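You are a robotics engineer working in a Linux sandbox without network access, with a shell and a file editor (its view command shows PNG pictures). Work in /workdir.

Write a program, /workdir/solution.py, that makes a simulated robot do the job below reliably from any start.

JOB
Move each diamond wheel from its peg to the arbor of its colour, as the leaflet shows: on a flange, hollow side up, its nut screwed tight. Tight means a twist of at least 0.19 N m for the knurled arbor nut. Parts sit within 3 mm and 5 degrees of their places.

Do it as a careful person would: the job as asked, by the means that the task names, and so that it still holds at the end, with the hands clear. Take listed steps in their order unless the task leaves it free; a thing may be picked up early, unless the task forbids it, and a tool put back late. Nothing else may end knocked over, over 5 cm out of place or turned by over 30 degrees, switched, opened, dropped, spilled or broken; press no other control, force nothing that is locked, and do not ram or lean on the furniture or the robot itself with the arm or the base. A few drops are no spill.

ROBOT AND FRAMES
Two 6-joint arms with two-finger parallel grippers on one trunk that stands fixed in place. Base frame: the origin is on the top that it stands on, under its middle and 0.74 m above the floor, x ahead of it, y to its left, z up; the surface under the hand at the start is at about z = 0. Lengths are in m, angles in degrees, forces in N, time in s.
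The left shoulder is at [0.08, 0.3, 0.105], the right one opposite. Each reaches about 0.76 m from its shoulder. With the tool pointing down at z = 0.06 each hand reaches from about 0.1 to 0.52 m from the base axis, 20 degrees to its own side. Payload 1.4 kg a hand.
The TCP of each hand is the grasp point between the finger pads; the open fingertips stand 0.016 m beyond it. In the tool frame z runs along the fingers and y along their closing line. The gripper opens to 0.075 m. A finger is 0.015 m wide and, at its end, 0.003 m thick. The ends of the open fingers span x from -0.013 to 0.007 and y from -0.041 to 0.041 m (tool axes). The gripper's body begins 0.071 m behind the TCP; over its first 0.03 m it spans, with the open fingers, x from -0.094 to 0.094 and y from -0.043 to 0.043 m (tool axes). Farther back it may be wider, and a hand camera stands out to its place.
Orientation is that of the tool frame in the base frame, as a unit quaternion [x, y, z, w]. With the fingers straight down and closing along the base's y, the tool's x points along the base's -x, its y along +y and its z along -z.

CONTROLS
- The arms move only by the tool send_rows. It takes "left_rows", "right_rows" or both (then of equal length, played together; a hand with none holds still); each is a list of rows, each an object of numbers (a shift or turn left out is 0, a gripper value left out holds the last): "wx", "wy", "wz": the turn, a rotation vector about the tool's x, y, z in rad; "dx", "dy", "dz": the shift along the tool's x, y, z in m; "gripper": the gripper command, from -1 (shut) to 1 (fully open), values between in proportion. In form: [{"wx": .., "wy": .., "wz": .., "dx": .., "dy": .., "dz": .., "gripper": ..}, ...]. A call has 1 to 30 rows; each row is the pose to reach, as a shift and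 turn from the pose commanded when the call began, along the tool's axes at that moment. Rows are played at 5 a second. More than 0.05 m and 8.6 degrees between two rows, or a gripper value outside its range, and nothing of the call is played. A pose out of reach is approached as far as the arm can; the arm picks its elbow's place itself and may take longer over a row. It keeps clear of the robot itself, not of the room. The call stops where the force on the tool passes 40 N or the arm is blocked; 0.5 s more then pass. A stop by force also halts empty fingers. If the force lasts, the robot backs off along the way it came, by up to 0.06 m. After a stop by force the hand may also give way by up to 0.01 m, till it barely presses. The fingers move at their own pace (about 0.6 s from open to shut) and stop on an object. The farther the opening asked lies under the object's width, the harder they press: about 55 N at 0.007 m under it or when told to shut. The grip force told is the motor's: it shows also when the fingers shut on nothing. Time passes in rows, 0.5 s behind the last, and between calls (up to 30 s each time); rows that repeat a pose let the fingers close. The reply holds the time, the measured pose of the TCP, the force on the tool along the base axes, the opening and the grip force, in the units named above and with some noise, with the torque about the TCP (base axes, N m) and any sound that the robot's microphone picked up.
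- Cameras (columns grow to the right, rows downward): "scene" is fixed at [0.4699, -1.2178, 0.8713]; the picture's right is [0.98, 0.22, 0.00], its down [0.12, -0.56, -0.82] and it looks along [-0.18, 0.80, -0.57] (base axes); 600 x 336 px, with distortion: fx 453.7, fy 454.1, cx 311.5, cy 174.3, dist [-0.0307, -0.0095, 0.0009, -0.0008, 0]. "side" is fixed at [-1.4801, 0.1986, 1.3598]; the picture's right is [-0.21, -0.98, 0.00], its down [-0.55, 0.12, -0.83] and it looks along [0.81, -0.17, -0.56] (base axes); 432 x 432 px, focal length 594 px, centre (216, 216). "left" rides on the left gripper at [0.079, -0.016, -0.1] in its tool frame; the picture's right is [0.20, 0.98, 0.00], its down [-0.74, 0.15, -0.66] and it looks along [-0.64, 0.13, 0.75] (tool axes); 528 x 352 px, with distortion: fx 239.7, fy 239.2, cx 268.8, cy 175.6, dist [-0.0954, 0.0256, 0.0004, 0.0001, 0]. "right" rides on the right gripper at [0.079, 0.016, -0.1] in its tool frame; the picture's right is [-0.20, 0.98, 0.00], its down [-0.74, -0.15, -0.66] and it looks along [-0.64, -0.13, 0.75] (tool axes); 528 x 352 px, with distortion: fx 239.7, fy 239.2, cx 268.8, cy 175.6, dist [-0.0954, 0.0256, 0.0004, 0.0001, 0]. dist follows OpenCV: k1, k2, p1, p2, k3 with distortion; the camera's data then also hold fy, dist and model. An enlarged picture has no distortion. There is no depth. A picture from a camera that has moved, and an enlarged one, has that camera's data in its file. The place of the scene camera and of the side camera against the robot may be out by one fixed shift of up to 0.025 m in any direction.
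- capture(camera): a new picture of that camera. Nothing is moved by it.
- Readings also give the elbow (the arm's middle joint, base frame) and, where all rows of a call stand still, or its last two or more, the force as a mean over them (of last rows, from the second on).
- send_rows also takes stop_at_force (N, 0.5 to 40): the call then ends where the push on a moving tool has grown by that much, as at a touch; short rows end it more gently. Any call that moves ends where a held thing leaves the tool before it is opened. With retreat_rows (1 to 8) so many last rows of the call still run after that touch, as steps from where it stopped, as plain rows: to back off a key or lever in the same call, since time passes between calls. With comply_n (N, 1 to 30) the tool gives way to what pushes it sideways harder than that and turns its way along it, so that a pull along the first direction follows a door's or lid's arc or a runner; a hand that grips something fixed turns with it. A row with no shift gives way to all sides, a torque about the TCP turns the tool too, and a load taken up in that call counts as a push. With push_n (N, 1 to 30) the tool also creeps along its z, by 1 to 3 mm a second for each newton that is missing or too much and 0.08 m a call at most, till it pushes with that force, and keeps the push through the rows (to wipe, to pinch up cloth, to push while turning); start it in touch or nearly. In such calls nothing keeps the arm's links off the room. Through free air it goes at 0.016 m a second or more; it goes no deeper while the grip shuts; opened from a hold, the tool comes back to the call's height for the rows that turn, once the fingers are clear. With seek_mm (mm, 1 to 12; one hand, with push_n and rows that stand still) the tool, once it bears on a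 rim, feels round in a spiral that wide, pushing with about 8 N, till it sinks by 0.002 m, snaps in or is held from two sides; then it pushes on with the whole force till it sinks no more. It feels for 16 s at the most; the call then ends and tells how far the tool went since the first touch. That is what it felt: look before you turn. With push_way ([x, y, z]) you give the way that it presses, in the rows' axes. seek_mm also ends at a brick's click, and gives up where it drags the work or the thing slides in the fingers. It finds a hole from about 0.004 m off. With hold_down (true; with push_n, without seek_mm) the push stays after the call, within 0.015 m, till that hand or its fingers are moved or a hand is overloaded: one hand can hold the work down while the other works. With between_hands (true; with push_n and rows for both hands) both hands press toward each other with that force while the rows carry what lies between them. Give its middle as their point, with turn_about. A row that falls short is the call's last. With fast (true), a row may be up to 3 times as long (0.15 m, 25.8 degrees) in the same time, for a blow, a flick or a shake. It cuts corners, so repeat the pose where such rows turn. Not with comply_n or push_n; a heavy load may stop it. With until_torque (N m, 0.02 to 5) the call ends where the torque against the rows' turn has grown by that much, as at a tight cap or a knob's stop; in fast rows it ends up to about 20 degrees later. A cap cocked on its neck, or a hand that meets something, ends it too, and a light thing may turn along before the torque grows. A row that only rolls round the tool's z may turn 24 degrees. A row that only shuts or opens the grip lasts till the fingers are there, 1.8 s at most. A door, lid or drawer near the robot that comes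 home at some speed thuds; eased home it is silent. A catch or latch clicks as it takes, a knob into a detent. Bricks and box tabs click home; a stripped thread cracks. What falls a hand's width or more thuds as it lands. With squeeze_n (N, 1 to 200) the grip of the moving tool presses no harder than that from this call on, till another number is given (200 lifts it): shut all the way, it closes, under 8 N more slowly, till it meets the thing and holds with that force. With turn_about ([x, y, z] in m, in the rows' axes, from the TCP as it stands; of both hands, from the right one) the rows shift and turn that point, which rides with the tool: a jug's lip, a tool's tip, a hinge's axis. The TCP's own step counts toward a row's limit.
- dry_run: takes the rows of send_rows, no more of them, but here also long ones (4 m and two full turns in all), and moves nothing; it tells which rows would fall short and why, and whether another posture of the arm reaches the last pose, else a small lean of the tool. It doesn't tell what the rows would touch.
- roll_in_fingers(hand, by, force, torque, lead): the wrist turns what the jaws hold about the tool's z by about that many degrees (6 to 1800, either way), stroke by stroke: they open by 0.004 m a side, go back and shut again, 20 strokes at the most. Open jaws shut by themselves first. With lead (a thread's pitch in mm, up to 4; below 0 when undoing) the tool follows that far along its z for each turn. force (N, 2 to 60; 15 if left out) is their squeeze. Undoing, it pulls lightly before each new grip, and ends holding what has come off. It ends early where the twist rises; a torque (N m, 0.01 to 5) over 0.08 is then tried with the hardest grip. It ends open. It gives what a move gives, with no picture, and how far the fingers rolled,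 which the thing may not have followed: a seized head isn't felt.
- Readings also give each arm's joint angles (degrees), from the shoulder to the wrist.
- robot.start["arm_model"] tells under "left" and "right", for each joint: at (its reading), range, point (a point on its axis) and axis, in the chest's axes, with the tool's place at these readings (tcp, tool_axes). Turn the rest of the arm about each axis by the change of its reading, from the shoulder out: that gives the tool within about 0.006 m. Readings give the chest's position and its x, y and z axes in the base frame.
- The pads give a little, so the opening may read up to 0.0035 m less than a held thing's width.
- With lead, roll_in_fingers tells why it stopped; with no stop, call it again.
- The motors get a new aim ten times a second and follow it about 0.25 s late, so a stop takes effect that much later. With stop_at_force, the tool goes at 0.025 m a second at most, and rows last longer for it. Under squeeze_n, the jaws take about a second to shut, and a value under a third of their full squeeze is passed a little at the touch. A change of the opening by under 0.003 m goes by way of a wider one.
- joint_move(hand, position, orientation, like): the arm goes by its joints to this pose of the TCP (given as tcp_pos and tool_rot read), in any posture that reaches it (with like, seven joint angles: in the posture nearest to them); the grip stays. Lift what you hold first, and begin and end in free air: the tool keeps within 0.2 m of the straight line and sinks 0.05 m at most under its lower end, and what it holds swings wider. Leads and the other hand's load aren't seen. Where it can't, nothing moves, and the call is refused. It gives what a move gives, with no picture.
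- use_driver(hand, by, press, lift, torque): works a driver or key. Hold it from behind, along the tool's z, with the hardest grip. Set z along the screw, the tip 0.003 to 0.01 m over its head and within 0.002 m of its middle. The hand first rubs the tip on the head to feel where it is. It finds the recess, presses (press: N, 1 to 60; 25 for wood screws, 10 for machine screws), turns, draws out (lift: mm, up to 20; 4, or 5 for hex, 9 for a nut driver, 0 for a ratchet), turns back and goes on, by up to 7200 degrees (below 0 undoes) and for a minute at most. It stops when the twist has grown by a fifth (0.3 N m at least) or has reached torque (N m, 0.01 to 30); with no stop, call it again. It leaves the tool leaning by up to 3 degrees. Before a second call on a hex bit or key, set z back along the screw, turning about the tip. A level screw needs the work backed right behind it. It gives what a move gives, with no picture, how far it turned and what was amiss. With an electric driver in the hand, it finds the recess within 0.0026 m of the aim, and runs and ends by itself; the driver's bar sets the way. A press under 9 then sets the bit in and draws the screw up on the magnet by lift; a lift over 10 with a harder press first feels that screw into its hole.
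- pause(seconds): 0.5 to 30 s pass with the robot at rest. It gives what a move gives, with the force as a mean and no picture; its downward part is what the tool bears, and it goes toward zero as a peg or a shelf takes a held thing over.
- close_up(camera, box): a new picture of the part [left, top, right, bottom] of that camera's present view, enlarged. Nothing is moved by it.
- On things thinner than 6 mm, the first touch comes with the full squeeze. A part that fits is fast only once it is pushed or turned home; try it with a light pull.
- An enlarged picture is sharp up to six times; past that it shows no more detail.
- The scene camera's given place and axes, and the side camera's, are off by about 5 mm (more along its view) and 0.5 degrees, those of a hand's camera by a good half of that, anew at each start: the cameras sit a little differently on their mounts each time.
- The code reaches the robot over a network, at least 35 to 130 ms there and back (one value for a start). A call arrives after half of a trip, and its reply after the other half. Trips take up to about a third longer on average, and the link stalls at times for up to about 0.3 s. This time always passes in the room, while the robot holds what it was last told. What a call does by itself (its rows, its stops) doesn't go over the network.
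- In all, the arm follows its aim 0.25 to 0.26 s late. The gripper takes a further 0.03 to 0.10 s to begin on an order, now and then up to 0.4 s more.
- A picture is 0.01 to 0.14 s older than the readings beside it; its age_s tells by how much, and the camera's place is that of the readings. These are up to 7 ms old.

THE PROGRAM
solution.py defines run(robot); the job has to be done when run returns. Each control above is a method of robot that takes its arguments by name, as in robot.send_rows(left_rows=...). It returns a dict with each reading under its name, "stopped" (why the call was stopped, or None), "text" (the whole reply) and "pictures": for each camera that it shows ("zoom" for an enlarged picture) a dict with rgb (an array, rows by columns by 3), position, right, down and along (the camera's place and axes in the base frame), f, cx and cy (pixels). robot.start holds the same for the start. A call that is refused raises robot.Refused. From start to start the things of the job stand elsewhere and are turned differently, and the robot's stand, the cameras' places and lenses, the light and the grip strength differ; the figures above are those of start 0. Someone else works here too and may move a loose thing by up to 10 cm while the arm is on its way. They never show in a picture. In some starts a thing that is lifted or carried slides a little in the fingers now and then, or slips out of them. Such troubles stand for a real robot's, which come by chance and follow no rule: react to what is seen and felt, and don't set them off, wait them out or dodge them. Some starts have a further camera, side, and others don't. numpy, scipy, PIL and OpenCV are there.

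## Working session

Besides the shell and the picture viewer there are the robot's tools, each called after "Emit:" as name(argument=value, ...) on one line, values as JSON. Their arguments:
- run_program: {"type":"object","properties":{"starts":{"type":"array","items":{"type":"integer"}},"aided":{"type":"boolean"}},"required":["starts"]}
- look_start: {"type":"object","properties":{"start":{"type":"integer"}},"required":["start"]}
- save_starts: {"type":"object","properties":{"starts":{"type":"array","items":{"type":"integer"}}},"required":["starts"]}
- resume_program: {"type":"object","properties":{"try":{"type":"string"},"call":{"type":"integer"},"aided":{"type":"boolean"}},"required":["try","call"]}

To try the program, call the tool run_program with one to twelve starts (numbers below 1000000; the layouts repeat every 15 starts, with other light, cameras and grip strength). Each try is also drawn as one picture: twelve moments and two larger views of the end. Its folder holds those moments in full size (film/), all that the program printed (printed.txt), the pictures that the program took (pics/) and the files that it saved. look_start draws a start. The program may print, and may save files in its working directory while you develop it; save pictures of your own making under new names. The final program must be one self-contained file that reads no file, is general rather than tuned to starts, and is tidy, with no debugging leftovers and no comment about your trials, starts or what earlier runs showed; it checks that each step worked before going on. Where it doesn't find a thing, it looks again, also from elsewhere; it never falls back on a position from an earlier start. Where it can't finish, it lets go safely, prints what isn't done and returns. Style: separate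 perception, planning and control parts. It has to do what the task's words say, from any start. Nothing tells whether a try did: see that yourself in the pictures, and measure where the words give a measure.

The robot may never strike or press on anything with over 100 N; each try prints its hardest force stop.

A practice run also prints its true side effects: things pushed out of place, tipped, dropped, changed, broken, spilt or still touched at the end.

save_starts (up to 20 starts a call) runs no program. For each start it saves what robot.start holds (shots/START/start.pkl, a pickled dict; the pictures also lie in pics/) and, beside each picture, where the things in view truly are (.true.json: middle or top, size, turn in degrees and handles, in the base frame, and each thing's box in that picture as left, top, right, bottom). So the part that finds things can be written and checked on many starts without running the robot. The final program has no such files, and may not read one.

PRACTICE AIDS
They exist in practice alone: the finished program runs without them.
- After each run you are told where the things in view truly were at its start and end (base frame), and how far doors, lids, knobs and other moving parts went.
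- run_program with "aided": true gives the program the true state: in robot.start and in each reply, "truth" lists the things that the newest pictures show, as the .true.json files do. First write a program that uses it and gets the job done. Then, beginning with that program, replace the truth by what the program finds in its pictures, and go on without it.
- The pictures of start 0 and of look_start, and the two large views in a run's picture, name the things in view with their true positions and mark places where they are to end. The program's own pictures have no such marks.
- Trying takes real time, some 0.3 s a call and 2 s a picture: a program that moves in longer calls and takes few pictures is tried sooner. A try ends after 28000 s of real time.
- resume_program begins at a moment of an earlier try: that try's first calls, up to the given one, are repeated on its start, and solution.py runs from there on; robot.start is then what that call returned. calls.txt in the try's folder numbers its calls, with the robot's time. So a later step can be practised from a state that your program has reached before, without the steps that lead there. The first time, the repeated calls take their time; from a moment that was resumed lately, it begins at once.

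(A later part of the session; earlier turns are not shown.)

```bash
cd /workdir; ls; wc -l src/*.py; cat build.sh; cat src/10_geometry.py src/15_kinematics.py src/20_shapes.py
```

```text
build.sh
dev
kin0.py
lg
mont.py
pics
runs
shots
solution.py
src
start0
t.py
t2.py
t3.py
v
  100 src/10_geometry.py
   46 src/15_kinematics.py
  180 src/20_shapes.py
  165 src/30_pictures.py
  168 src/35_search.py
   80 src/40_calibration.py
  176 src/45_eyes.py
   98 src/50_room.py
  137 src/55_motion.py
  123 src/60_grips.py
  136 src/70_arm.py
  348 src/80_job.py
 1757 total
#!/bin/sh
cd /workdir; cat src/*.py > dev/lib.py
"""Mount three diamond wheels on their arbors: flanges first, then wheels, then nuts.

Everything is reckoned in the frame of the arbor plate: its origin lies on the bench
under the middle arbor, x runs along the row of arbors and y towards the feed pegs.
Lengths are in metres and angles in radians; a pose is a 4 x 4 matrix.
"""
import itertools
from collections import Counter, namedtuple

import cv2
import numpy as np
from scipy.sparse.csgraph import dijkstra
from scipy.spatial.transform import Rotation

MM = 1e-3
DEG = np.pi / 180
UP = np.array([0.0, 0.0, 1.0])


class Setback(Exception):
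    """A step did not work; the state has to be looked at again."""


# --------------------------------------------------------------------------- geometry

def pose(turn=(0, 0, 0), at=(0, 0, 0)):
    """Poses from rotation vectors and positions, broadcast against each other."""
    turn, at = np.broadcast_arrays(np.asarray(turn, float), np.asarray(at, float))
    out = np.zeros(at.shape[:-1] + (4, 4))
    matrices = Rotation.from_rotvec(np.array(turn).reshape(-1, 3)).as_matrix()
    out[..., :3, :3] = matrices.reshape(at.shape[:-1] + (3, 3))
    out[..., :3, 3] = at
    out[..., 3, 3] = 1
    return out


def hinge(axis, angle, at=(0, 0, 0)):
    """Poses turned about one coordinate axis (0, 1 or 2)."""
    out = np.tile(np.eye(4), np.shape(angle) + (1, 1))
    i, j = (axis + 1) % 3, (axis + 2) % 3
    out[..., i, i] = out[..., j, j] = np.cos(angle)
    out[..., j, i] = np.sin(angle)
    out[..., i, j] = -out[..., j, i]
    out[..., :3, 3] = at
    return out


def shift(x=0.0, y=0.0, z=0.0):
    return hinge(2, 0.0, (x, y, z))


inverse = np.linalg.inv


def carry(frame, points):
    """Points of a frame, given in the frame's parent."""
    return np.asarray(points) @ frame[:3, :3].T + frame[:3, 3]


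def local(frame, points):
    return (np.asarray(points) - frame[:3, 3]) @ frame[:3, :3]


def nudge(frame, step):
    """Turn a frame about its own origin by step[:3] and shift it by step[3:]."""
    step = np.asarray(step)
    out = pose(step[..., :3]) @ frame
    out[..., :3, 3] = frame[..., :3, 3] + step[..., 3:]
    return out


def gap(a, b):
    """The step that nudges a into b."""
    turn = b[..., :3, :3] @ np.swapaxes(a[..., :3, :3], -1, -2)
    vector = Rotation.from_matrix(turn.reshape(-1, 3, 3)).as_rotvec().reshape(turn.shape[:-1])
    return np.concatenate([vector, b[..., :3, 3] - a[..., :3, 3]], -1)


def length(vectors):
    return np.linalg.norm(vectors, axis=-1)


def unit(vectors):
    return vectors / (length(vectors)[..., None] + 1e-12)


def lean(frame):
    """The angle between a frame's z axis and the vertical."""
    return np.arccos(np.clip(frame[..., 2, 2], -1, 1))


def circle(count):
    angle = np.linspace(0, 2 * np.pi, count, endpoint=False)
    return np.stack([np.cos(angle), np.sin(angle), 0 * angle], -1)


def spread(turn, move):
    """A pose covariance from standard deviations, one for all axes or one for each."""
    return np.diag(np.r_[np.broadcast_to(turn, 3), np.broadcast_to(move, 3)] ** 2 + 1e-14)


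# ------------------------------------------------------------------------- kinematics

# Each joint's axis and its place on the link before it.
JOINTS = ((2, (0, 0, 0)), (1, (0.02, 0, 0.105)), (1, (0, 0, 0.264)),
          (1, (-0.06, 0, 0.245)), (0, (0, 0, 0.074)), (2, (0, 0, 0)))
JOINT_LOW = np.array([-148, -88, 22, -88, -88, -118]) * DEG
JOINT_HIGH = np.array([148, 118, 175, 88, 88, 118]) * DEG
WRIST_TO_TOOL = shift(0.044, 0, 0.1663)
FEET = {"left": shift(0.06, 0.3), "right": shift(0.06, -0.3)}
FULL_OPENING = 75 * MM


def link_poses(joints):
    """The poses of five links and of the tool in the frame of the arm's foot."""
    steps = (hinge(axis, joints[..., i], at) for i, (axis, at) in enumerate(JOINTS))
    frames = list(itertools.accumulate(steps, np.matmul))
    return frames[:5] + [frames[5] @ WRIST_TO_TOOL]


def solve_joints(tool):
    """The joints for tool poses, elbow up; out of reach, the elbow comes out below its range."""
    wrist = (tool @ inverse(WRIST_TO_TOOL))[..., :3, 3]
    swing = np.arctan2(wrist[..., 1], wrist[..., 0])
    turned = hinge(2, -swing) @ tool
    pitch = np.arctan2(turned[..., 0, 2], turned[..., 2, 2]) % (2 * np.pi)
    side = -np.arcsin(np.clip(turned[..., 1, 2], -1, 1))
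    rolled = hinge(0, -side) @ hinge(1, -pitch) @ turned
    shoulder, upper, fore, hand = (np.array(at) for _, at in JOINTS[1:5])
    out = length(wrist[..., :2]) - shoulder[0] - hand[2] * np.sin(pitch)
    up = wrist[..., 2] - shoulder[2] - hand[2] * np.cos(pitch)
    a, b = length(upper), length(fore)
    bend = np.arccos(np.clip((out ** 2 + up ** 2 - a ** 2 - b ** 2) / (2 * a * b), -1, 1))
    lift = np.arctan2(out, up) - np.arctan2(b * np.sin(bend), a + b * np.cos(bend))
    elbow = bend - np.arctan2(fore[0], fore[2])
    roll = np.arctan2(rolled[..., 1, 0], rolled[..., 0, 0])
    return np.stack([swing, lift, elbow, pitch - lift - elbow, side, roll], -1)


def joint_room(joints):
    """How far the tightest joint is from the end of its range."""
    return np.minimum(joints - JOINT_LOW, JOINT_HIGH - joints).min(-1)


def tool_reading(reply, hand):
    return pose(Rotation.from_quat(reply[f"{hand}_tool_rot"]).as_rotvec(), reply[f"{hand}_tcp_pos"])

# ----------------------------------------------------------------- perception: shapes

COLOURS = ("red", "green", "blue")
GREY, OWN = 3, -1                    # picture channel of an edge: brightness, or the thing's colour
NEAR, FAR, BOTH = 1, -1, 0           # the half of a circle, as the camera sees it
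MORE, LESS, EITHER = 1, -1, 0        # the channel inside an edge against outside


def edge_rows(points, tangents, outwards, channel, sense):
    """Edge samples, one a row: point, tangent, outward direction, channel, sense."""
    columns = np.broadcast_arrays(points, tangents, outwards)
    return np.c_[np.hstack(columns), np.tile([channel, sense], (len(points), 1))]


def line_rows(a, b, outward, channel, sense, count):
    a, b = np.asarray(a, float), np.asarray(b, float)
    along = np.linspace(0.1, 0.9, count)[:, None]
    return edge_rows(a + along * (b - a), unit(b - a), outward, channel, sense)


def turned_rows(frame, rows):
    """Edge rows of a frame, given in the frame's parent."""
    vectors = (rows[:, :9].reshape(-1, 3) @ frame[:3, :3].T).reshape(-1, 9)
    return np.c_[vectors[:, :3] + frame[:3, 3], vectors[:, 3:], rows[:, 9:]]


class Shape:
    """A solid turned about z, with the edges that it shows. Given in millimetres.

    tubes: (inner radius, outer radius, bottom, top) make up the solid;
    rings: (radius, height, half, channel, sense) are circular edges seen from above them;
    under: the same for those seen from below;
    walls: (radius, bottom, top, channel, sense) show as two outlines each;
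    lines: ready edge rows of straight edges.
    """

    def __init__(self, tubes=(), rings=(), under=(), walls=(), lines=()):
        self.tubes = np.reshape(tubes, (-1, 4)) * MM
        self.rings, self.under, self.walls, self.lines = rings, under, walls, list(lines)
        self.radius = self.tubes[:, 1].max(initial=0)
        self.height = self.tubes[:, 3].max(initial=0)

    def edges(self, eye):
        rows = list(self.lines)
        rings = [r for r in self.rings if eye[2] > r[1] * MM] + [r for r in self.under if eye[2] < r[1] * MM]
        for radius, z, half, channel, sense in rings:
            out = circle(int(24 + 1.2 * radius))
            out = out[half * (out @ eye - radius * MM) >= 0]
            rows.append(edge_rows((out * radius + UP * z) * MM, np.cross(UP, out), out, channel, sense))
        for radius, bottom, top, channel, sense in self.walls:
            if length(eye[:2]) > 1.5 * radius * MM:
                for side in (1, -1):
                    angle = np.arctan2(eye[1], eye[0]) + side * np.arccos(radius * MM / length(eye[:2]))
                    out = np.array([np.cos(angle), np.sin(angle), 0])
                    ends = [(out * radius + UP * z) * MM for z in (bottom, top)]
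                    rows.append(line_rows(*ends, out, channel, sense, int(2 + (top - bottom) / 4)))
        return np.vstack(rows)

    def hides(self, points, eye, grow=-0.6 * MM):
        """Which points lie behind the solid, grown by that much."""
        hidden = np.zeros(len(points), bool)
        ray = eye - points
        rise = np.where(abs(ray[:, 2]) < 1e-9, 1e-9, ray[:, 2])
        closest = -(points[:, :2] * ray[:, :2]).sum(1) / ((ray[:, :2] ** 2).sum(1) + 1e-12)
        for inner, outer, bottom, top in self.tubes:
            ends = [np.clip((z - points[:, 2]) / rise, 0, 1) for z in (bottom - grow, top + grow)]
            first, last = np.minimum(*ends), np.maximum(*ends)
            radii = [length(points[:, :2] + ray[:, :2] * t[:, None])
                     for t in (first, last, np.clip(closest, first, last))]
            through_wall = (np.maximum(radii[0], radii[1]) > inner - grow) | (inner == 0)
            hidden |= (last > first) & (radii[2] < outer + grow) & through_wall
        return hidden

    def distance(self, points):
        radius, z = length(points[..., :2]), points[..., 2]
        best = np.full(radius.shape, np.inf)
        for inner, outer, bottom, top in self.tubes:
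            across = np.maximum(radius - outer, inner - radius) if inner else radius - outer
            best = np.minimum(best, corner_distance(np.stack([across, np.maximum(z - top, bottom - z)], -1)))
        return best


def corner_distance(beyond):
    """Signed distance from a solid, given how far a point lies beyond its faces."""
    return length(np.maximum(beyond, 0)) + np.minimum(beyond.max(-1), 0)


def rectangle_rows(x, y, z, channel, sense, spacing):
    corners = np.array([(x[0], y[0], z), (x[1], y[0], z), (x[1], y[1], z), (x[0], y[1], z)]) * MM
    return [line_rows(a, b, np.cross(unit(b - a), UP), channel, sense, 2 + int(length(b - a) / MM / spacing))
            for a, b in zip(corners, np.roll(corners, -1, 0))]


BENCH_LOW, BENCH_HIGH, WALL_Y = np.array([-0.54, -0.33]), np.array([0.5, 0.45]), 0.47
PITCH = 130 * MM                     # between neighbouring arbors, and pegs
PEG_ROW = 145 * MM
ARBOR_COLOURS = (1, 0, 2)            # along x, as the leaflet shows
THREAD_TOP, THREAD_LEAD, STUD_TOP = 55 * MM, 1.5 * MM, 67 * MM
PEG_SEAT = 24 * MM

ARBOR = Shape(
    tubes=[(0, 36, 12, 15), (0, 17, 15, 28), (0, 10, 28, 66)],
    rings=[(36, 15, FAR, OWN, MORE), (36, 12.5, NEAR, OWN, MORE), (16.8, 27.7, FAR, OWN, LESS),
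           (8.4, 66.9, BOTH, GREY, EITHER)],
    walls=[(9.9, 30, 64, GREY, EITHER)],
    lines=rectangle_rows((-35, 35), (-53.4, -38.8), 12, OWN, MORE, 6))
PEG = Shape(
    tubes=[(0, 20, 8, 24), (0, 9, 24, 39.5)],
    rings=[(8.2, 40, BOTH, GREY, EITHER)])
PLATES = Shape(lines=rectangle_rows((-200, 200), (-55, 55), 11.5, GREY, EITHER, 12))
FLANGE = Shape(
    tubes=[(11, 25, 0, 14)],
    rings=[(24.8, 13.8, FAR, GREY, EITHER), (24.5, 14, NEAR, GREY, EITHER), (11.25, 13.8, BOTH, GREY, EITHER),
           (25, 0.3, NEAR, GREY, EITHER), (11, 0.3, FAR, GREY, EITHER)],
    walls=[(25, 1, 13, GREY, EITHER)])
WHEEL = Shape(
    tubes=[(11, 37.5, 0, 8), (30.5, 37.5, 8, 28)],
    rings=[(37.3, 27.8, FAR, GREY, EITHER), (37.3, 26, NEAR, OWN, LESS), (37.3, 0.2, NEAR, OWN, MORE),
           (30.5, 28, NEAR, OWN, MORE), (30.5, 26, FAR, OWN, MORE), (11, 8, NEAR, OWN, LESS)],
    under=[(37.3, 0.2, FAR, OWN, MORE), (37.3, 26, NEAR, OWN, MORE), (11, 0, BOTH, GREY, EITHER)],
    walls=[(37.3, 1, 25, OWN, MORE)])
NUT = Shape(
    tubes=[(0, 17, 0, 3), (0, 13, 3, 26), (0, 19, 26, 44)],
    rings=[(19.2, 43.3, FAR, GREY, EITHER), (18.2, 44, NEAR, GREY, LESS), (18.9, 43.3, NEAR, GREY, MORE),
           (19.1, 27, NEAR, GREY, EITHER), (16.8, 3, BOTH, GREY, LESS)],
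    under=[(19, 43.5, NEAR, GREY, LESS), (19, 26.5, FAR, GREY, LESS), (16.8, 0.2, FAR, GREY, EITHER),
           (11, 0, BOTH, GREY, EITHER)],
    walls=[(19.1, 27, 42, GREY, LESS), (13, 4, 25, GREY, LESS)])
SHAPES = {"flange": FLANGE, "wheel": WHEEL, "nut": NUT}                   # in the leaflet's order
SEATS = {"flange": 28 * MM, "wheel": 42 * MM, "nut": 50 * MM}             # their heights on an arbor
LEAFLET_SIZE = np.array([210, 98, 268]) * MM        # half width, half depth, height
LEAFLET_FACE = hinge(0, 60 * DEG, (0, -96 * MM, 6 * MM))
LEAFLET = Shape(lines=[turned_rows(LEAFLET_FACE, rows)
                       for rows in rectangle_rows((-210, 210), (0, 303), 0, GREY, MORE, 12)])


def finger_shape(opening):
    """The outlines of both fingertips in the tool's frame."""
    tip, tip_outer, knee = (6.2, 0, 15.3), (6.2, 2.8, 15.3), (8.5, 6.3, -14.3)
    heel, spine = (-5.2, 0, 14.8), (-21, -0.4, -6)
    outline = [(tip, tip_outer, (1, 0, 1), 10), (tip_outer, knee, (0, 1, 0), 14),
               (tip, heel, (0, -1, 0), 6), (heel, spine, (0, -1, 0), 10)]
    rows = []
    for side, (a, b, out, count) in itertools.product((1, -1), outline):
        mirror, offset = np.array([1, side, 1]), np.array([0, side * opening / 2, 0])
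        rows.append(line_rows(mirror * a * MM + offset, mirror * b * MM + offset, mirror * out, GREY, LESS, count))
    return Shape(lines=rows)


def gripper_hulls(opening):
    """Convex pieces that cover what the hand camera sees of its own gripper."""
    def slab(front, back, thickness, z):
        return list(itertools.product((front, back), (-1, thickness), [z]))
    knee = slab(9.5, -29, 7.5, -14)
    pieces = [slab(7, -6, 4, 16.5) + knee, knee + slab(10, -70, 28, -66)]
    body = [itertools.product((-94, -14), (-half, half), (-110, front)) for half, front in ((52, -52), (95, -75))]
    return [np.array(piece) * (1, side, 1) * MM + (0, side * opening / 2, 0)
            for piece in pieces for side in (1, -1)] + [np.array(list(box)) * MM for box in body]


class Body:
    """A thing in the room: where it is believed to be and how surely (None: fixed)."""

    def __init__(self, kind, shape, frame, colour=None, cov=None):
        self.kind, self.shape, self.pose, self.colour, self.cov = kind, shape, frame, colour, cov
        self.held = self.tight = False
        self.seat = None             # the peg or arbor that it is on

    @property
    def at(self):
        return self.pose[:3, 3]

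    @property
    def middle(self):
        return carry(self.pose, UP * self.shape.height / 2)

    def __str__(self):
        return self.kind if self.colour is None else f"{COLOURS[self.colour]} {self.kind}"
```

```bash
cd /workdir; cat src/30_pictures.py src/35_search.py
```

```text
# --------------------------------------------------------------- perception: pictures

class View:
    """One picture as four channels (red, green and blue excess, brightness) with its lens."""

    def __init__(self, picture, balance=None):
        rgb = cv2.GaussianBlur(np.asarray(picture["rgb"], np.float32), (0, 0), 0.7)
        if balance is None:
            some = rgb[::4, ::4].reshape(-1, 3) + 1
            balance = np.median(some / some.mean(1, keepdims=True), 0)
        rgb = rgb / balance
        grey = rgb.mean(2, keepdims=True)
        self.balance, self.rgb = balance, rgb
        self.channels = np.dstack([1.5 * (rgb - grey), grey]).astype(np.float32)
        self.size = np.array(rgb.shape[1::-1])
        self.focal = np.array([picture["f"], picture.get("fy", picture["f"])])
        self.centre = np.array([picture["cx"], picture["cy"]]) - 0.5
        self.distortion = picture.get("dist")
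        self.blocked, self.blockers = np.zeros(rgb.shape[:2], np.uint8), []

    def project(self, points):
        """Pixels of points in the camera's frame."""
        flat = np.clip(points[..., :2] / np.maximum(points[..., 2:], 1e-6), -3, 3)
        if self.distortion is not None:
            k1, k2, p1, p2, k3 = self.distortion
            x, y = flat[..., 0], flat[..., 1]
            r2 = np.minimum(x * x + y * y, 2.2)
            gain = 1 + r2 * (k1 + r2 * (k2 + r2 * k3))
            flat = np.stack([x * gain + 2 * p1 * x * y + p2 * (r2 + 2 * x * x),
                             y * gain + 2 * p2 * x * y + p1 * (r2 + 2 * y * y)], -1)
        return flat * self.focal + self.centre

    def block(self, points):
        """Mark the outline of a convex piece, in the camera's frame, as of no use."""
        if points[:, 2].min() > 0.005:
            self.blockers.append(points)
            cv2.fillConvexPoly(self.blocked, cv2.convexHull(self.project(points).round().astype(np.int32)), 1)

    def shows(self, points, border=4):
        pixels = self.project(points)
        inside = ((pixels >= border) & (pixels <= self.size - 1 - border)).all(-1) & (points[..., 2] > 0.02)
        index = np.clip(pixels.round().astype(int), 0, self.size - 1)
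        return inside & (self.blocked[index[..., 1], index[..., 0]] == 0)

    def painted(self):
        """For each pixel and colour, how surely it is paint of that colour (0 to 1)."""
        others = np.maximum(np.roll(self.rgb, 1, 2), np.roll(self.rgb, 2, 2))
        purity = (self.rgb - others) / (self.rgb + 20)
        return np.clip((purity - (0.14, 0.05, 0.09)) / 0.08, 0, 1).astype(np.float32)


def sample(image, pixels):
    """Bilinear values of an image at an array of pixels; zero outside."""
    flat = pixels.reshape(-1, 2).astype(np.float32)
    grid = np.resize(flat, (len(flat) // 1024 + 1, 1024, 2))
    values = cv2.remap(image, grid, None, cv2.INTER_LINEAR)
    return values.reshape((-1,) + image.shape[2:])[:len(flat)].reshape(pixels.shape[:-1] + image.shape[2:])


Marks = namedtuple("Marks", "owner point normal offset strength pixel")
Fit = namedtuple("Fit", "camera camera_cov poses covs support count evidence")
Evidence = namedtuple("Evidence", "camera information pull")


def visible_edges(eye, bodies, poses, wanted):
    """Edge rows of the wanted bodies that nothing known hides, and each row's body."""
    rows, owners = [np.zeros((0, 11))], []
    for i in wanted:
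        edges = turned_rows(poses[i], bodies[i].shape.edges(local(poses[i], eye)))
        edges[edges[:, 9] == OWN, 9] = bodies[i].colour
        rows.append(edges)
        owners += [i] * len(edges)
    rows, owners = np.vstack(rows), np.array(owners, int)
    rays, seen = unit(rows[:, :3] - eye), np.ones(len(rows), bool)
    for i, (body, frame) in enumerate(zip(bodies, poses)):
        middle = carry(frame, UP * body.shape.height / 2) - eye
        near = middle @ middle - (rays @ middle) ** 2 < body.shape.radius ** 2 + (0.6 * body.shape.height) ** 2
        if near.any():
            grow = np.where(owners[near] == i, -0.6 * MM, 2 * MM) if body.held else -0.6 * MM
            seen[near] &= ~body.shape.hides(local(frame, rows[near, :3]), local(frame, eye), grow)
    return rows[seen], owners[seen]


def edge_normals(eye, rows):
    """The direction across each edge as the eye sees it, pointing out of its body."""
    normals = unit(np.cross(rows[:, :3] - eye, rows[:, 3:6]))
    return normals * np.where((normals * rows[:, 6:9]).sum(1) < 0, -1, 1)[:, None]


def find_marks(views, camera, rows, owners, reach, least_pixels=2.0):
    """For each edge sample, the nearest strong edge across it, in the sharpest view of it."""
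    points, normals = rows[:, :3], edge_normals(camera[:3, 3], rows)
    seen, across = local(camera, points), normals @ camera[:3, :3]
    offset, strength, pixel = np.zeros((3, len(rows)))
    steps = np.linspace(-1, 1, 25)
    for view in views[::-1]:
        pick = np.flatnonzero((pixel == 0) & view.shows(seen, 6))
        if not len(pick):
            continue
        middle = view.project(seen[pick])
        way = (view.project(seen[pick] + across[pick] * MM) - middle) / MM
        pixel[pick] = 1 / length(way)
        window = np.maximum(reach, least_pixels * pixel[pick])[:, None]
        half = np.maximum(window / 12, 0.9 * pixel[pick, None])
        each, channel, sense = np.arange(len(pick)), rows[pick, 9].astype(int), rows[pick, 10:]
        places = [middle[:, None] + (window * steps + s * half)[..., None] * way[:, None] for s in (-1, 1)]
        inner, outer = (sample(view.channels, np.clip(p, 2, view.size - 3))[each, :, channel] for p in places)
        rise = np.where(sense == EITHER, abs(inner - outer), (inner - outer) * sense)
        peaks = (rise[:, 1:-1] >= rise[:, :-2]) & (rise[:, 1:-1] > rise[:, 2:])
        best = np.argmax(peaks * rise[:, 1:-1] * np.exp(-1.2 * steps[1:-1] ** 2), 1)
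        before, top, after = (rise[each, best + k] for k in range(3))
        finer = np.clip(0.5 * (before - after) / np.minimum(before - 2 * top + after, -1e-6), -1, 1)
        offset[pick] = window[:, 0] * (steps[best + 1] + finer / 12)
        strength[pick] = peaks[each, best] * np.maximum(top, 0) ** 2 / (top ** 2 + 4.0 ** 2)
    used = pixel > 0
    return Marks(*(a[used] for a in (owners, points, normals, offset, strength, pixel)))


def fit_scene(views, camera, camera_cov, bodies, reach, only=None):
    """Move the camera and the loose bodies until their edges lie on those of the pictures.

    Both keep to their priors. Held bodies ride with the camera. The evidence is what the
    edges alone say about the camera; support is each body's share of edges that were met.
    """
    wanted = [i for i, body in enumerate(bodies) if only is None or body in only]
    free = [i for i in wanted if bodies[i].cov is not None]
    size = 6 + 6 * len(free)
    prior, moved = np.zeros((size, size)), np.zeros(size)
    for k, cov in enumerate([camera_cov] + [bodies[i].cov for i in free]):
        prior[6 * k:6 * k + 6, 6 * k:6 * k + 6] = inverse(cov)
    first_camera, poses = camera, [body.pose for body in bodies]
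    rounds = 3 + int(np.log(max(reach / MM, 1)) / np.log(1.45))
    for window in np.maximum(reach / 1.45 ** np.arange(rounds), MM):
        marks = find_marks(views, camera, *visible_edges(camera[:3, 3], bodies, poses, wanted), window)
        slope = np.zeros((len(marks.owner), size))
        standing = ~np.array([body.held for body in bodies])[marks.owner]
        slope[standing, :6] = -np.c_[np.cross(marks.point - camera[:3, 3], marks.normal), marks.normal][standing]
        for k, i in enumerate(free, 1):
            own = marks.owner == i
            lever = marks.point[own] - poses[i][:3, 3]
            slope[own, 6 * k:6 * k + 6] = np.c_[np.cross(lever, marks.normal[own]), marks.normal[own]]
        noise = np.hypot(0.8 * marks.pixel, 0.3 * MM + 0.2 * window)
        scale = np.maximum(window / 3.5, 0.5 * marks.pixel)
        step = np.zeros(size)
        for slack in (3, 1.5, 1, 1):
            weight = marks.strength / noise ** 2 / (1 + ((marks.offset - slope @ step) / (slack * scale)) ** 2)
            information = slope.T * weight @ slope
            step = np.linalg.solve(information + prior, slope.T @ (weight * marks.offset) - prior @ moved)
        moved += step
        camera = nudge(first_camera, moved[:6])
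        poses = [body.pose for body in bodies]
        for k, i in enumerate(free, 1):
            poses[i] = nudge(poses[i], moved[6 * k:6 * k + 6])
        poses = [camera @ inverse(first_camera) @ p if body.held else p for body, p in zip(bodies, poses)]
    cov = inverse(information + prior)
    covs = {bodies[i]: cov[6 * k:6 * k + 6, 6 * k:6 * k + 6] for k, i in enumerate(free, 1)}
    evidence = Evidence(camera, inverse(cov[:6, :6]) - prior[:6, :6], prior[:6, :6] @ moved[:6])
    marks = find_marks(views, camera, *visible_edges(camera[:3, 3], bodies, poses, wanted), 3 * MM, 3.5)
    met = marks.strength * (abs(marks.offset) < np.maximum(0.8 * MM, 0.9 * marks.pixel))
    count = np.bincount(marks.owner, minlength=len(bodies))
    support = np.bincount(marks.owner, met, len(bodies)) / np.maximum(count, 1)
    return Fit(camera, cov[:6, :6], dict(zip(bodies, poses)), covs,
               dict(zip(bodies, support)), dict(zip(bodies, count)), evidence)


# ----------------------------------------------------------------- perception: search

Shot = namedtuple("Shot", "views camera cov")


def camera_pose(picture):
    axes = np.array([picture["right"], picture["down"], picture["along"]], float).T
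    return pose(Rotation.from_matrix(axes).as_rotvec(), picture["position"])


def level_grid(low, high, z, step):
    x, y = np.meshgrid(np.arange(low[0], high[0], step), np.arange(low[1], high[1], step))
    return np.dstack([x, y, np.full(x.shape, z)])


def peaks_of(score, least, apart, most):
    """Rows and columns of the highest local maxima."""
    score = score.astype(np.float32)
    cells = np.argwhere((score > least) & (score >= cv2.dilate(score, np.ones((apart, apart), np.uint8))))
    return [tuple(cell) for cell in cells[np.argsort(-score[tuple(cells.T)])][:most]]


def find_plate(views, cameras):
    """The plate's rough pose in the robot's frame, from the pattern of six patches of paint."""
    step, low = 5 * MM, np.array([-0.5, -0.95])
    sites = np.array([(i * PITCH, y, 0) for y in (0, PEG_ROW) for i in (-1, 0, 1)])
    turned = sites @ np.swapaxes(hinge(2, np.arange(0, 360, 1.5) * DEG)[:, :3, :3], 1, 2)
    maps, guesses = [], []
    for view, camera in zip(views, cameras):
        levels = []
        for z in (15 * MM, 38 * MM):
            grid = level_grid(low, (1.0, 0.95), z, step)
            seen = local(camera, grid)
            paint = sample(view.painted(), view.project(seen)) * view.shows(seen)[..., None]
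            levels.append(cv2.GaussianBlur(paint.astype(np.float32), (0, 0), 4.5))
        maps.append(levels)
        for cell in peaks_of(levels[0].max(2), 0.12, 15, 12):
            guesses.extend(grid[cell] + turned - turned[:, k:k + 1] for k in range(6))
    if not guesses:
        return None
    guesses = np.vstack(guesses)[..., :2]
    origin, back = guesses[:, 1], unit(guesses[:, 4] - guesses[:, 1])
    score = np.zeros(len(guesses))
    for discs, wheels in maps:
        on_discs = sample(discs, (guesses[:, :3] - low) / step)[:, range(3), ARBOR_COLOURS]
        on_pegs = np.sqrt(sample(wheels, (guesses[:, 3:] - low) / step))
        orders = [on_pegs[:, range(3), order].sum(1) for order in itertools.permutations(range(3))]
        score += np.sqrt(on_discs).sum(1) + np.max(orders, 0)
    score *= ((origin * back).sum(1) > -PEG_ROW / 2) & (length(origin) < 0.8)
    best = np.argmax(score)
    return hinge(2, np.arctan2(-back[best, 0], back[best, 1]), (*origin[best], 0)) if score[best] > 1.2 else None


def paint_samples(body):
    """Points where a body's paint shows (+1) and where it does not (-1)."""
    if body.kind == "arbor":
        rings = [(22, 15, 1), (31, 15, 1), (42, 12, -1), (5, 67, -0.5)]
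    else:
        rings = [(20, 8, 1), (30, 18, 1), (38, 5, 1), (38, 21, 1), (34, 28, -1), (44, 28, -0.5)]
    points = np.vstack([(circle(16) * radius + UP * z) * MM for radius, z, _ in rings])
    return carry(body.pose, points), np.repeat([sign for *_, sign in rings], 16)


def align_by_paint(view, camera, cov, bodies):
    """The likely camera pose under which the painted things cover their paint best."""
    painted = [body for body in bodies if body.colour is not None and not body.held]
    points, signs = (np.concatenate(a) for a in zip(*map(paint_samples, painted)))
    colours = np.concatenate([np.full(len(paint_samples(body)[1]), body.colour) for body in painted])
    for body in bodies:
        seen = ~body.shape.hides(local(body.pose, points), local(body.pose, camera[:3, 3]))
        points, signs, colours = points[seen], signs[seen], colours[seen]
    paint, root = view.painted(), np.linalg.cholesky(cov)
    random, mean, scatter = np.random.default_rng(0), np.zeros(6), np.eye(6) * 1.5
    for blur in np.geomspace(5, 0.7, 12):
        tries = random.multivariate_normal(mean, scatter, 400)
        cameras = nudge(camera, tries @ root.T)
        pixels = view.project((points - cameras[:, None, :3, 3]) @ cameras[:, :3, :3])
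        values = sample(cv2.GaussianBlur(paint, (0, 0), blur), pixels)[:, np.arange(len(points)), colours]
        best = tries[np.argsort(0.3 * (tries ** 2).sum(1) - values @ signs)[:40]]
        mean, scatter = best.mean(0), 1.4 * np.cov(best.T)
    return nudge(camera, root @ mean)


def wheel_order(shots):
    """The colours of the wheels along the row of pegs."""
    votes = np.zeros((3, 3))
    for shot, i in itertools.product(shots, range(3)):
        seen = local(shot.camera, circle(24) * 0.025 + ((i - 1) * PITCH, PEG_ROW, 0.038))
        view = shot.views[0]
        votes[i] += view.shows(seen) @ sample(view.painted(), view.project(seen))
    return max(itertools.permutations(range(3)), key=lambda order: votes[range(3), order].sum())


def find_leaflet(shots):
    """The leaflet's pose behind the pegs, from the bright margin round its page."""
    places = np.array(list(itertools.product(np.arange(-130, 131, 4) * MM, np.arange(275, 385, 4) * MM,
                                             np.arange(-8, 8.1, 1) * DEG)))
    frames = hinge(2, places[:, 2], places * (1, 1, 0))
    rows, score = LEAFLET.edges(None)[::2], np.zeros(len(frames))
    for shot in shots:
        view, relative = shot.views[0], inverse(shot.camera) @ frames
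        grey = np.log(view.channels[..., GREY] + 5)
        sides = [(rows[:, :3] + s * rows[:, 6:9]) @ np.swapaxes(relative[:, :3, :3], 1, 2) + relative[:, None, :3, 3]
                 for s in (-4 * MM, 4 * MM)]
        inner, outer = (sample(grey, view.project(side)) for side in sides)
        score += (np.clip(inner - outer, -0.1, 0.25) * view.shows(sides[1], 8) * (inner > np.median(grey))).sum(1)
    return frames[np.argmax(score)] if score.max() > 3 else None


def ring_response(grey, radius):
    """How well the edges round each cell line up with a circle of that radius in cells."""
    slope = cv2.Sobel(grey, cv2.CV_32F, 1, 0) + 1j * cv2.Sobel(grey, cv2.CV_32F, 0, 1)
    field = slope ** 2 / (abs(slope) ** 2 + 14.0 ** 2)
    y, x = np.mgrid[-int(radius) - 3:int(radius) + 4, -int(radius) - 3:int(radius) + 4]
    ring = np.exp(-(np.hypot(x, y) - radius) ** 2)
    kernel = ring * np.exp(2j * np.arctan2(y, x)) / ring.sum()
    return sum(cv2.filter2D(part(field).astype(np.float32), -1, part(kernel)) for part in (np.real, np.imag))


def likely_spots(shot, part):
    """Points on the bench where the middle of such a part may be showing, likeliest first."""
    step, view, eye = 2 * MM, shot.views[-1], shot.camera[:3, 3]
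    height = part.shape.height if part.kind == "flange" else part.shape.height / 2
    grid = level_grid(BENCH_LOW, BENCH_HIGH, height, step)
    seen = local(shot.camera, grid)
    behind = (eye + (grid - eye) * eye[2] / (eye[2] - height))[..., :2]
    shown = view.shows(seen, 2) & (length(seen) < 2.8 * eye[2]) & ((behind > BENCH_LOW) & (behind < BENCH_HIGH)).all(-1)
    grey = sample(view.channels[..., GREY].copy(), np.clip(view.project(seen), 0, view.size - 1))

    def mean(values, cells):
        total, count = (cv2.blur(np.float32(a), (cells, cells)) for a in (values * shown, shown))
        return total / (count + 0.02)

    if part.kind == "flange":
        score = 0.55 * ring_response(grey, 24.7 * MM / step) + 0.45 * ring_response(grey, 11 * MM / step)
    elif part.kind == "nut":
        dark = np.clip(1 - mean(grey, 15) / (mean(grey, 61) + 1), 0, 1)
        score = dark - mean(sample(view.painted(), view.project(seen)).max(2), 15) / 2
    else:
        score = mean(sample(view.painted(), view.project(seen))[..., part.colour], 33)
    whole = cv2.blur(np.float32(shown), (31, 31)) > 0.93
    return [grid[cell] + UP * (part.shape.height / 2 - height) for cell in peaks_of(score * whole, 0.2, 17, 30)]


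def resting_poses(part):
    """The turns in which a part may come to rest, each with its middle's height."""
    turns = [(shift(), part.shape.height / 2)]
    if part.kind != "flange":
        turns.append((hinge(0, np.pi), part.shape.height / 2))
    tipped, height = (88 * DEG, part.shape.radius) if part.kind == "nut" else (18 * DEG, part.shape.height / 2 + 8 * MM)
    return turns + [(hinge(2, heading * DEG) @ hinge(0, tipped), height) for heading in range(0, 360, 24)]


def slide_match(shot, part, frames, span):
    """Slide each pose over the level to where the part's edges show most; best first."""
    view, eye = shot.views[-1], shot.camera[:3, 3]
    slides = level_grid((-span, -span), (span + MM, span + MM), 0, 2.5 * MM).reshape(-1, 1, 3)
    found = []
    for frame in frames:
        rows, _ = visible_edges(eye, [part], [frame], [0])
        sides = [local(shot.camera, rows[:, :3] + slides + s * edge_normals(eye, rows)) for s in (-1.8 * MM, 1.8 * MM)]
        inner, outer = (sample(view.channels, view.project(side))[:, range(len(rows)), rows[:, 9].astype(int)]
                        for side in sides)
        rise = np.where(rows[:, 10] == EITHER, abs(inner - outer), (inner - outer) * rows[:, 10])
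        score = (np.tanh(rise / 15) * view.shows(sides[0]) * view.shows(sides[1])).sum(1) / (len(rows) + 10)
        found.append((score.max(), shift(*slides[score.argmax(), 0]) @ frame))
    return [frame for _, frame in sorted(found, key=lambda match: -match[0])]
```

```bash
cd /workdir; cat src/40_calibration.py src/45_eyes.py
```

```text
# ------------------------------------------------- perception: where the arms truly are

class Calibration:
    """Where an arm's links truly are for what its motors read, learnt from its camera.

    The unknowns, six of each: the foot's pose, the joints' zeros, their play, their sag,
    and the camera's pose on the gripper.
    """

    USUAL = np.r_[np.zeros(12), np.array((0.17, 0.04, 0.02, 0.06, 0.12, 0.08)) * DEG,
                  np.array((0, 0.27, 0.3, 0.7, 0.4, 0)) * DEG, np.zeros(6)]
    DOUBT = np.r_[np.array((0.6, 0.6, 1.5)) * DEG, np.array((18, 18, 9)) * MM,
                  np.array((0.2, 0.7, 0.7, 2.5, 2.5, 2.5)) * DEG, np.full(6, 0.08 * DEG),
                  np.full(6, 0.3 * DEG), np.full(3, 0.2 * DEG), np.full(3, 2 * MM)]
    UNMODELLED = spread(0.12 * DEG, 0.4 * MM)

    def __init__(self, foot, mount):
        self.foot, self.mount = foot, mount
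        self.values, self.cov = self.USUAL.copy(), np.diag(self.DOUBT ** 2)
        self.sightings = []          # (motor readings, sense, evidence); no readings: a look at the fingers
        self.latest = np.eye(4)      # what the newest picture showed beyond the model

    @staticmethod
    def sag(joints):
        slopes = np.cumsum(joints[..., 1:4], -1)
        side = np.sin(joints[..., 4:5]) * np.cos(slopes[..., 2:])
        return np.concatenate([0 * side, np.sin(slopes - (0, 0.24, 0)), side, 0 * side], -1)

    def joints(self, reading, sense, values=None):
        """The joints behind their play; sense is the way that each motor last turned."""
        return reading - (self.values if values is None else values)[..., 12:18] * sense

    def links(self, joints, values=None):
        foot = self.latest @ self.foot if values is None else self.foot
        values = self.values if values is None else values
        bent = joints + values[..., 6:12] + values[..., 18:24] * self.sag(joints)
        return [foot @ pose(values[..., :3], values[..., 3:6]) @ link for link in link_poses(bent)]

    def tool(self, joints):
        return self.links(joints)[-1]

    def lens(self, values=None):
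        """The camera's pose in the tool's frame."""
        return nudge(self.mount, (self.values if values is None else values)[..., 24:])

    def joints_for(self, tool):
        bent = solve_joints(inverse(self.latest @ self.foot @ pose(self.values[:3], self.values[3:6])) @ tool)
        joints = bent - self.values[6:12]
        return joints - self.values[18:24] * self.sag(joints - self.values[18:24] * self.sag(joints))

    def cameras(self, reading, sense):
        """The camera's pose under the present unknowns, and its slopes along each of them."""
        values = self.values + np.vstack([np.zeros(30), 1e-5 * np.eye(30)])
        poses = self.lens(values)
        if reading is not None:
            poses = self.links(self.joints(reading, sense, values), values)[-1] @ poses
        return poses[0], gap(poses[0], poses[1:]).T / 1e-5

    def expect(self, reading, sense):
        """The camera's pose and its covariance."""
        camera, slope = self.cameras(reading, sense)
        return camera, slope @ self.cov @ slope.T + self.UNMODELLED

    def learn(self, reading, sense, evidence):
        blur = inverse(np.eye(6) + evidence.information @ self.UNMODELLED)
        self.sightings.append((reading, sense, Evidence(evidence.camera, blur @ evidence.information, blur @ evidence.pull)))
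        for _ in range(3 if len(self.sightings) < 16 else 1):
            information, pull = np.diag(self.DOUBT ** -2.0), (self.USUAL - self.values) / self.DOUBT ** 2
            for *motors, (seen, weight, push) in self.sightings:
                camera, slope = self.cameras(*motors)
                miss = gap(camera, seen)
                surprise = miss @ inverse(np.eye(6) + weight @ slope @ self.cov @ slope.T) @ weight @ miss
                trust = 1 / (1 + max(surprise, 0) / 25)
                information += trust * slope.T @ weight @ slope
                pull += trust * slope.T @ (weight @ miss + push)
            self.cov = inverse(information)
            self.values = self.values + self.cov @ pull
        if reading is not None:
            self.latest = evidence.camera @ inverse(self.cameras(reading, sense)[0])

# ---------------------------------------------------------------- perception: looking

MET, SURE = 0.42, 0.52               # shares of its edges that must show: of an expected thing, and of a new one
LOOSE = spread((0.3 * DEG, 0.3 * DEG, 0), (8 * MM, 8 * MM, 0.3 * MM))
SEATED = spread((0.3 * DEG, 0.3 * DEG, 0), (0.8 * MM, 0.8 * MM, 0.3 * MM))
THREADED = spread((DEG, DEG, 0), (0.5 * MM, 0.5 * MM, 3 * MM))
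ASKEW = spread(8 * DEG, 5 * MM)


def is_seen(fit, body, least=MET):
    return fit.count[body] >= 20 and fit.support[body] >= least


def zoom_box(view, points):
    """A part of a view, of the same proportions, that holds points of the camera's frame."""
    pixels = np.clip(view.project(points), 0, view.size)
    low, high = pixels.min(0), pixels.max(0)
    size = view.size * np.clip(((high - low) / view.size).max(), 1 / 5, 0.7)
    corner = np.clip((low + high - size) / 2, 0, view.size - size)
    return np.r_[corner, corner + size].astype(int).tolist()


def ball_round(centre, radius):
    return centre + radius * np.vstack([np.roll(circle(8), k, 1) for k in range(3)])


def well_shown(camera, points):
    """Which points a hand's camera sees steeply enough, and clear of its gripper."""
    seen = local(camera, points)
    x, y, z = seen.T
    return (abs(x) < 0.9 * z) & (y > -0.6 * z) & (y < -0.1 * z) & (length(seen) < 2.2 * camera[2, 3])


class Eyes:
    """Takes pictures, and keeps the room and the arms' calibrations true to them."""

    def __init__(self, robot, room, arms):
        self.robot, self.room, self.arms = robot, room, arms

    def enlarge(self, name, shot, points):
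        """The shot with an enlargement round some points of the room."""
        whole = shot.views[0]
        box = zoom_box(whole, local(shot.camera, points))
        view = View(self.robot.close_up(camera=name, box=box)["pictures"]["zoom"], whole.balance)
        for blocker in whole.blockers:
            view.block(blocker)
        return shot._replace(views=[whole, view])

    def capture(self, name, camera, cov):
        view = View(self.robot.capture(camera=name)["pictures"][name])
        for arm in self.arms:
            centres, radii = arm.balls()
            for centre, radius in list(zip(centres, radii))[:6 if arm.name == name else None]:
                view.block(local(camera, ball_round(centre, radius)))
        return Shot([view], camera, cov)

    def look(self, arm, focus=None):
        """A shot from a hand, with its camera set right by the fixtures and seated parts in it."""
        shot = self.capture(arm.name, *arm.model.expect(arm.reading, arm.sense))
        for hull in gripper_hulls(arm.opening):
            shot.views[0].block(local(arm.model.lens(), hull))
        if focus is not None:
            shot = self.enlarge(arm.name, shot, focus)
        arm.model.latest = np.eye(4)
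        arm.track_load()
        bodies, marks = self.room.bodies(), self.room.marks()
        doubt = np.sqrt(np.trace(shot.cov[3:, 3:]) + 0.2 ** 2 * np.trace(shot.cov[:3, :3]))
        unsure = doubt > 5 * MM
        camera = align_by_paint(shot.views[0], shot.camera, shot.cov, bodies) if unsure and not arm.load else shot.camera
        for reach in (np.clip(3 * doubt, 3 * MM, 7 * MM), 10 * MM):
            fit = fit_scene(shot.views, camera, 4 * shot.cov, bodies, reach, marks)
            seen = [body for body in marks if is_seen(fit, body)]
            if sum(body.colour is not None for body in seen) > unsure:
                fit = fit_scene(shot.views, fit.camera, 4 * shot.cov, bodies, 1.5 * MM, seen)
                arm.model.learn(arm.reading, arm.sense, fit.evidence)
                arm.track_load()
                return Shot(shot.views, fit.camera, fit.camera_cov)
        return shot

    def study_fingers(self, arm):
        """Learn from the fingertips' outlines how the camera sits on the gripper."""
        whole = View(self.robot.capture(camera=arm.name)["pictures"][arm.name])
        shot = Shot([whole], *arm.model.expect(None, None))
        shot = self.enlarge(arm.name, shot, ball_round(0 * UP, arm.opening / 2 + 0.02))
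        fingers = Body("fingers", finger_shape(arm.opening), shift())
        fit = fit_scene(shot.views, shot.camera, shot.cov + spread(0, MM), [fingers], 6 * MM)
        if is_seen(fit, fingers, 0.65):
            arm.model.learn(None, None, fit.evidence)
        return is_seen(fit, fingers, 0.65)

    def best_fit(self, shot, part, guesses, cov, reach=4 * MM):
        """The support and pose of the best fit of one part, from guesses at its pose."""
        trial = Body(part.kind, part.shape, None, part.colour, cov)
        trial.held = part.held
        bodies = [body for body in self.room.bodies() if body is not part] + [trial]
        best = 0, part.pose
        for trial.pose in guesses:
            fit = fit_scene(shot.views, shot.camera, spread(0, 0), bodies, reach, [trial])
            best = max(best, (fit.support[trial] * min(fit.count[trial] / 40, 1), fit.poses[trial]), key=lambda b: b[0])
            if best[0] > 0.65:
                break
        return best

    def measure(self, arm, part):
        """Look closely at a part where it is believed to lie. Tells whether it is there."""
        shot = self.look(arm, ball_round(part.middle, part.shape.radius + 0.022))
        sway = np.sqrt(np.diag(shot.cov[3:, 3:] + 0.15 ** 2 * shot.cov[:3, :3]))
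        guesses = [part.pose] + slide_match(shot, part, [part.pose], 20 * MM)
        support, found = self.best_fit(shot, part, guesses, part.cov + spread(0, sway))
        if support >= MET:
            self.room.place(part, found)
        else:
            self.room.lose(part)
        return support >= MET

    def measure_load(self, arm, focus=()):
        """See how the held part sits in the fingers. Tells whether it was seen."""
        part, hold = arm.load
        arm.track_load()
        shot = self.look(arm, np.vstack([ball_round(part.middle, part.shape.radius + 0.012), *focus]))
        tool = shot.camera @ inverse(arm.model.lens())
        axes = np.kron(np.eye(2), tool[:3, :3])
        cov = axes @ spread(np.array((1.5, 3, 1.5)) * DEG, np.array((5, 1.5, 5)) * MM) @ axes.T
        slips = [shift()] + [hinge(1, turn * DEG, (x * MM, 0, z * MM)) for turn in (0, 15, -15)
                             for x, z in ((0, 6), (7, 2), (-7, 2), (0, -4), (0, 12))]
        support, found = self.best_fit(shot, part, [tool @ slip @ hold for slip in slips], cov, 5 * MM)
        if support >= MET:
            part.pose, arm.load = found, (part, inverse(tool) @ found)
        return support >= MET

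    def identify(self, shot, part, spot):
        """The support and pose of a part that shows at a spot, whichever way it lies."""
        eye, frames = shot.camera[:3, 3], []
        for turn, height in resting_poses(part):
            middle = eye + (spot - eye) * (eye[2] - height - self.room.ground(spot)) / (eye[2] - spot[2])
            frames.append(shift(*middle) @ turn @ shift(z=-part.shape.height / 2))
        level = self.best_fit(shot, part, slide_match(shot, part, frames[:1], 20 * MM), spread(0, (5 * MM, 5 * MM, 0)))
        if level[0] > 0.65:
            return level
        askew = self.best_fit(shot, part, slide_match(shot, part, frames[1:], 15 * MM)[:3], ASKEW)
        if askew[0] < level[0] + 0.15 or (part.kind == "flange" and unit(local(askew[1], eye))[2] < 0.45):
            return level
        return askew

    def overlook(self, name):
        """Look for the missing parts in enlarged quarters of a fixed camera's view of the bench."""
        room = self.room
        shot = self.capture(name, *room.cameras[name])
        for xs, ys in itertools.product(((-0.5, 0), (-0.05, 0.45)), ((-0.3, 0.05), (0, 0.38))):
            if room.missing:
                shot = self.enlarge(name, shot, list(itertools.product(xs, ys, (0, 0.05))))
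                fit = fit_scene(shot.views, shot.camera, 4 * shot.cov, room.bodies(), 4 * MM, room.marks())
                self.search(name, shot._replace(camera=fit.camera))

    def search(self, name, shot):
        """Look for the missing parts in a shot: on the arbors and pegs, then wherever one may show."""
        room, spots = self.room, {}
        for part in list(room.missing):
            seats = [shift(z=THREAD_TOP if part.kind == "nut" else SEATS[part.kind]) @ arbor.pose
                     for arbor in room.arbors if not room.on(arbor, part.kind)]
            seats += [shift(z=PEG_SEAT) @ peg.pose for peg in room.pegs if not room.on(peg, "wheel")]
            seats = [seat for seat in seats if part.pose is not None and length((seat[:3, 3] - part.at)[:2]) < 0.04]
            support, found = self.best_fit(shot, part, seats, SEATED)
            if (part.kind, part.colour) not in spots:
                likely = np.reshape(likely_spots(shot, part), (-1, 3))
                free = (room.distance(likely + 8 * MM * UP) > 2 * MM) & room.in_sight(likely + 8 * MM * UP, shot.camera[:3, 3])
                spots[part.kind, part.colour] = list(likely[free][:4])
            while support < SURE and spots[part.kind, part.colour]:
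                spot = spots[part.kind, part.colour].pop(0)
                if all(length((spot - other.middle)[:2]) > 0.03 for other in room.parts):
                    close = self.enlarge(name, shot, ball_round(spot, part.shape.radius + 0.025))
                    support, found = self.identify(close, part, spot)
                    support *= room.distance(carry(found, [UP * part.shape.height / 2]))[0] > 3 * MM
            if support >= SURE:
                room.place(part, found)
```

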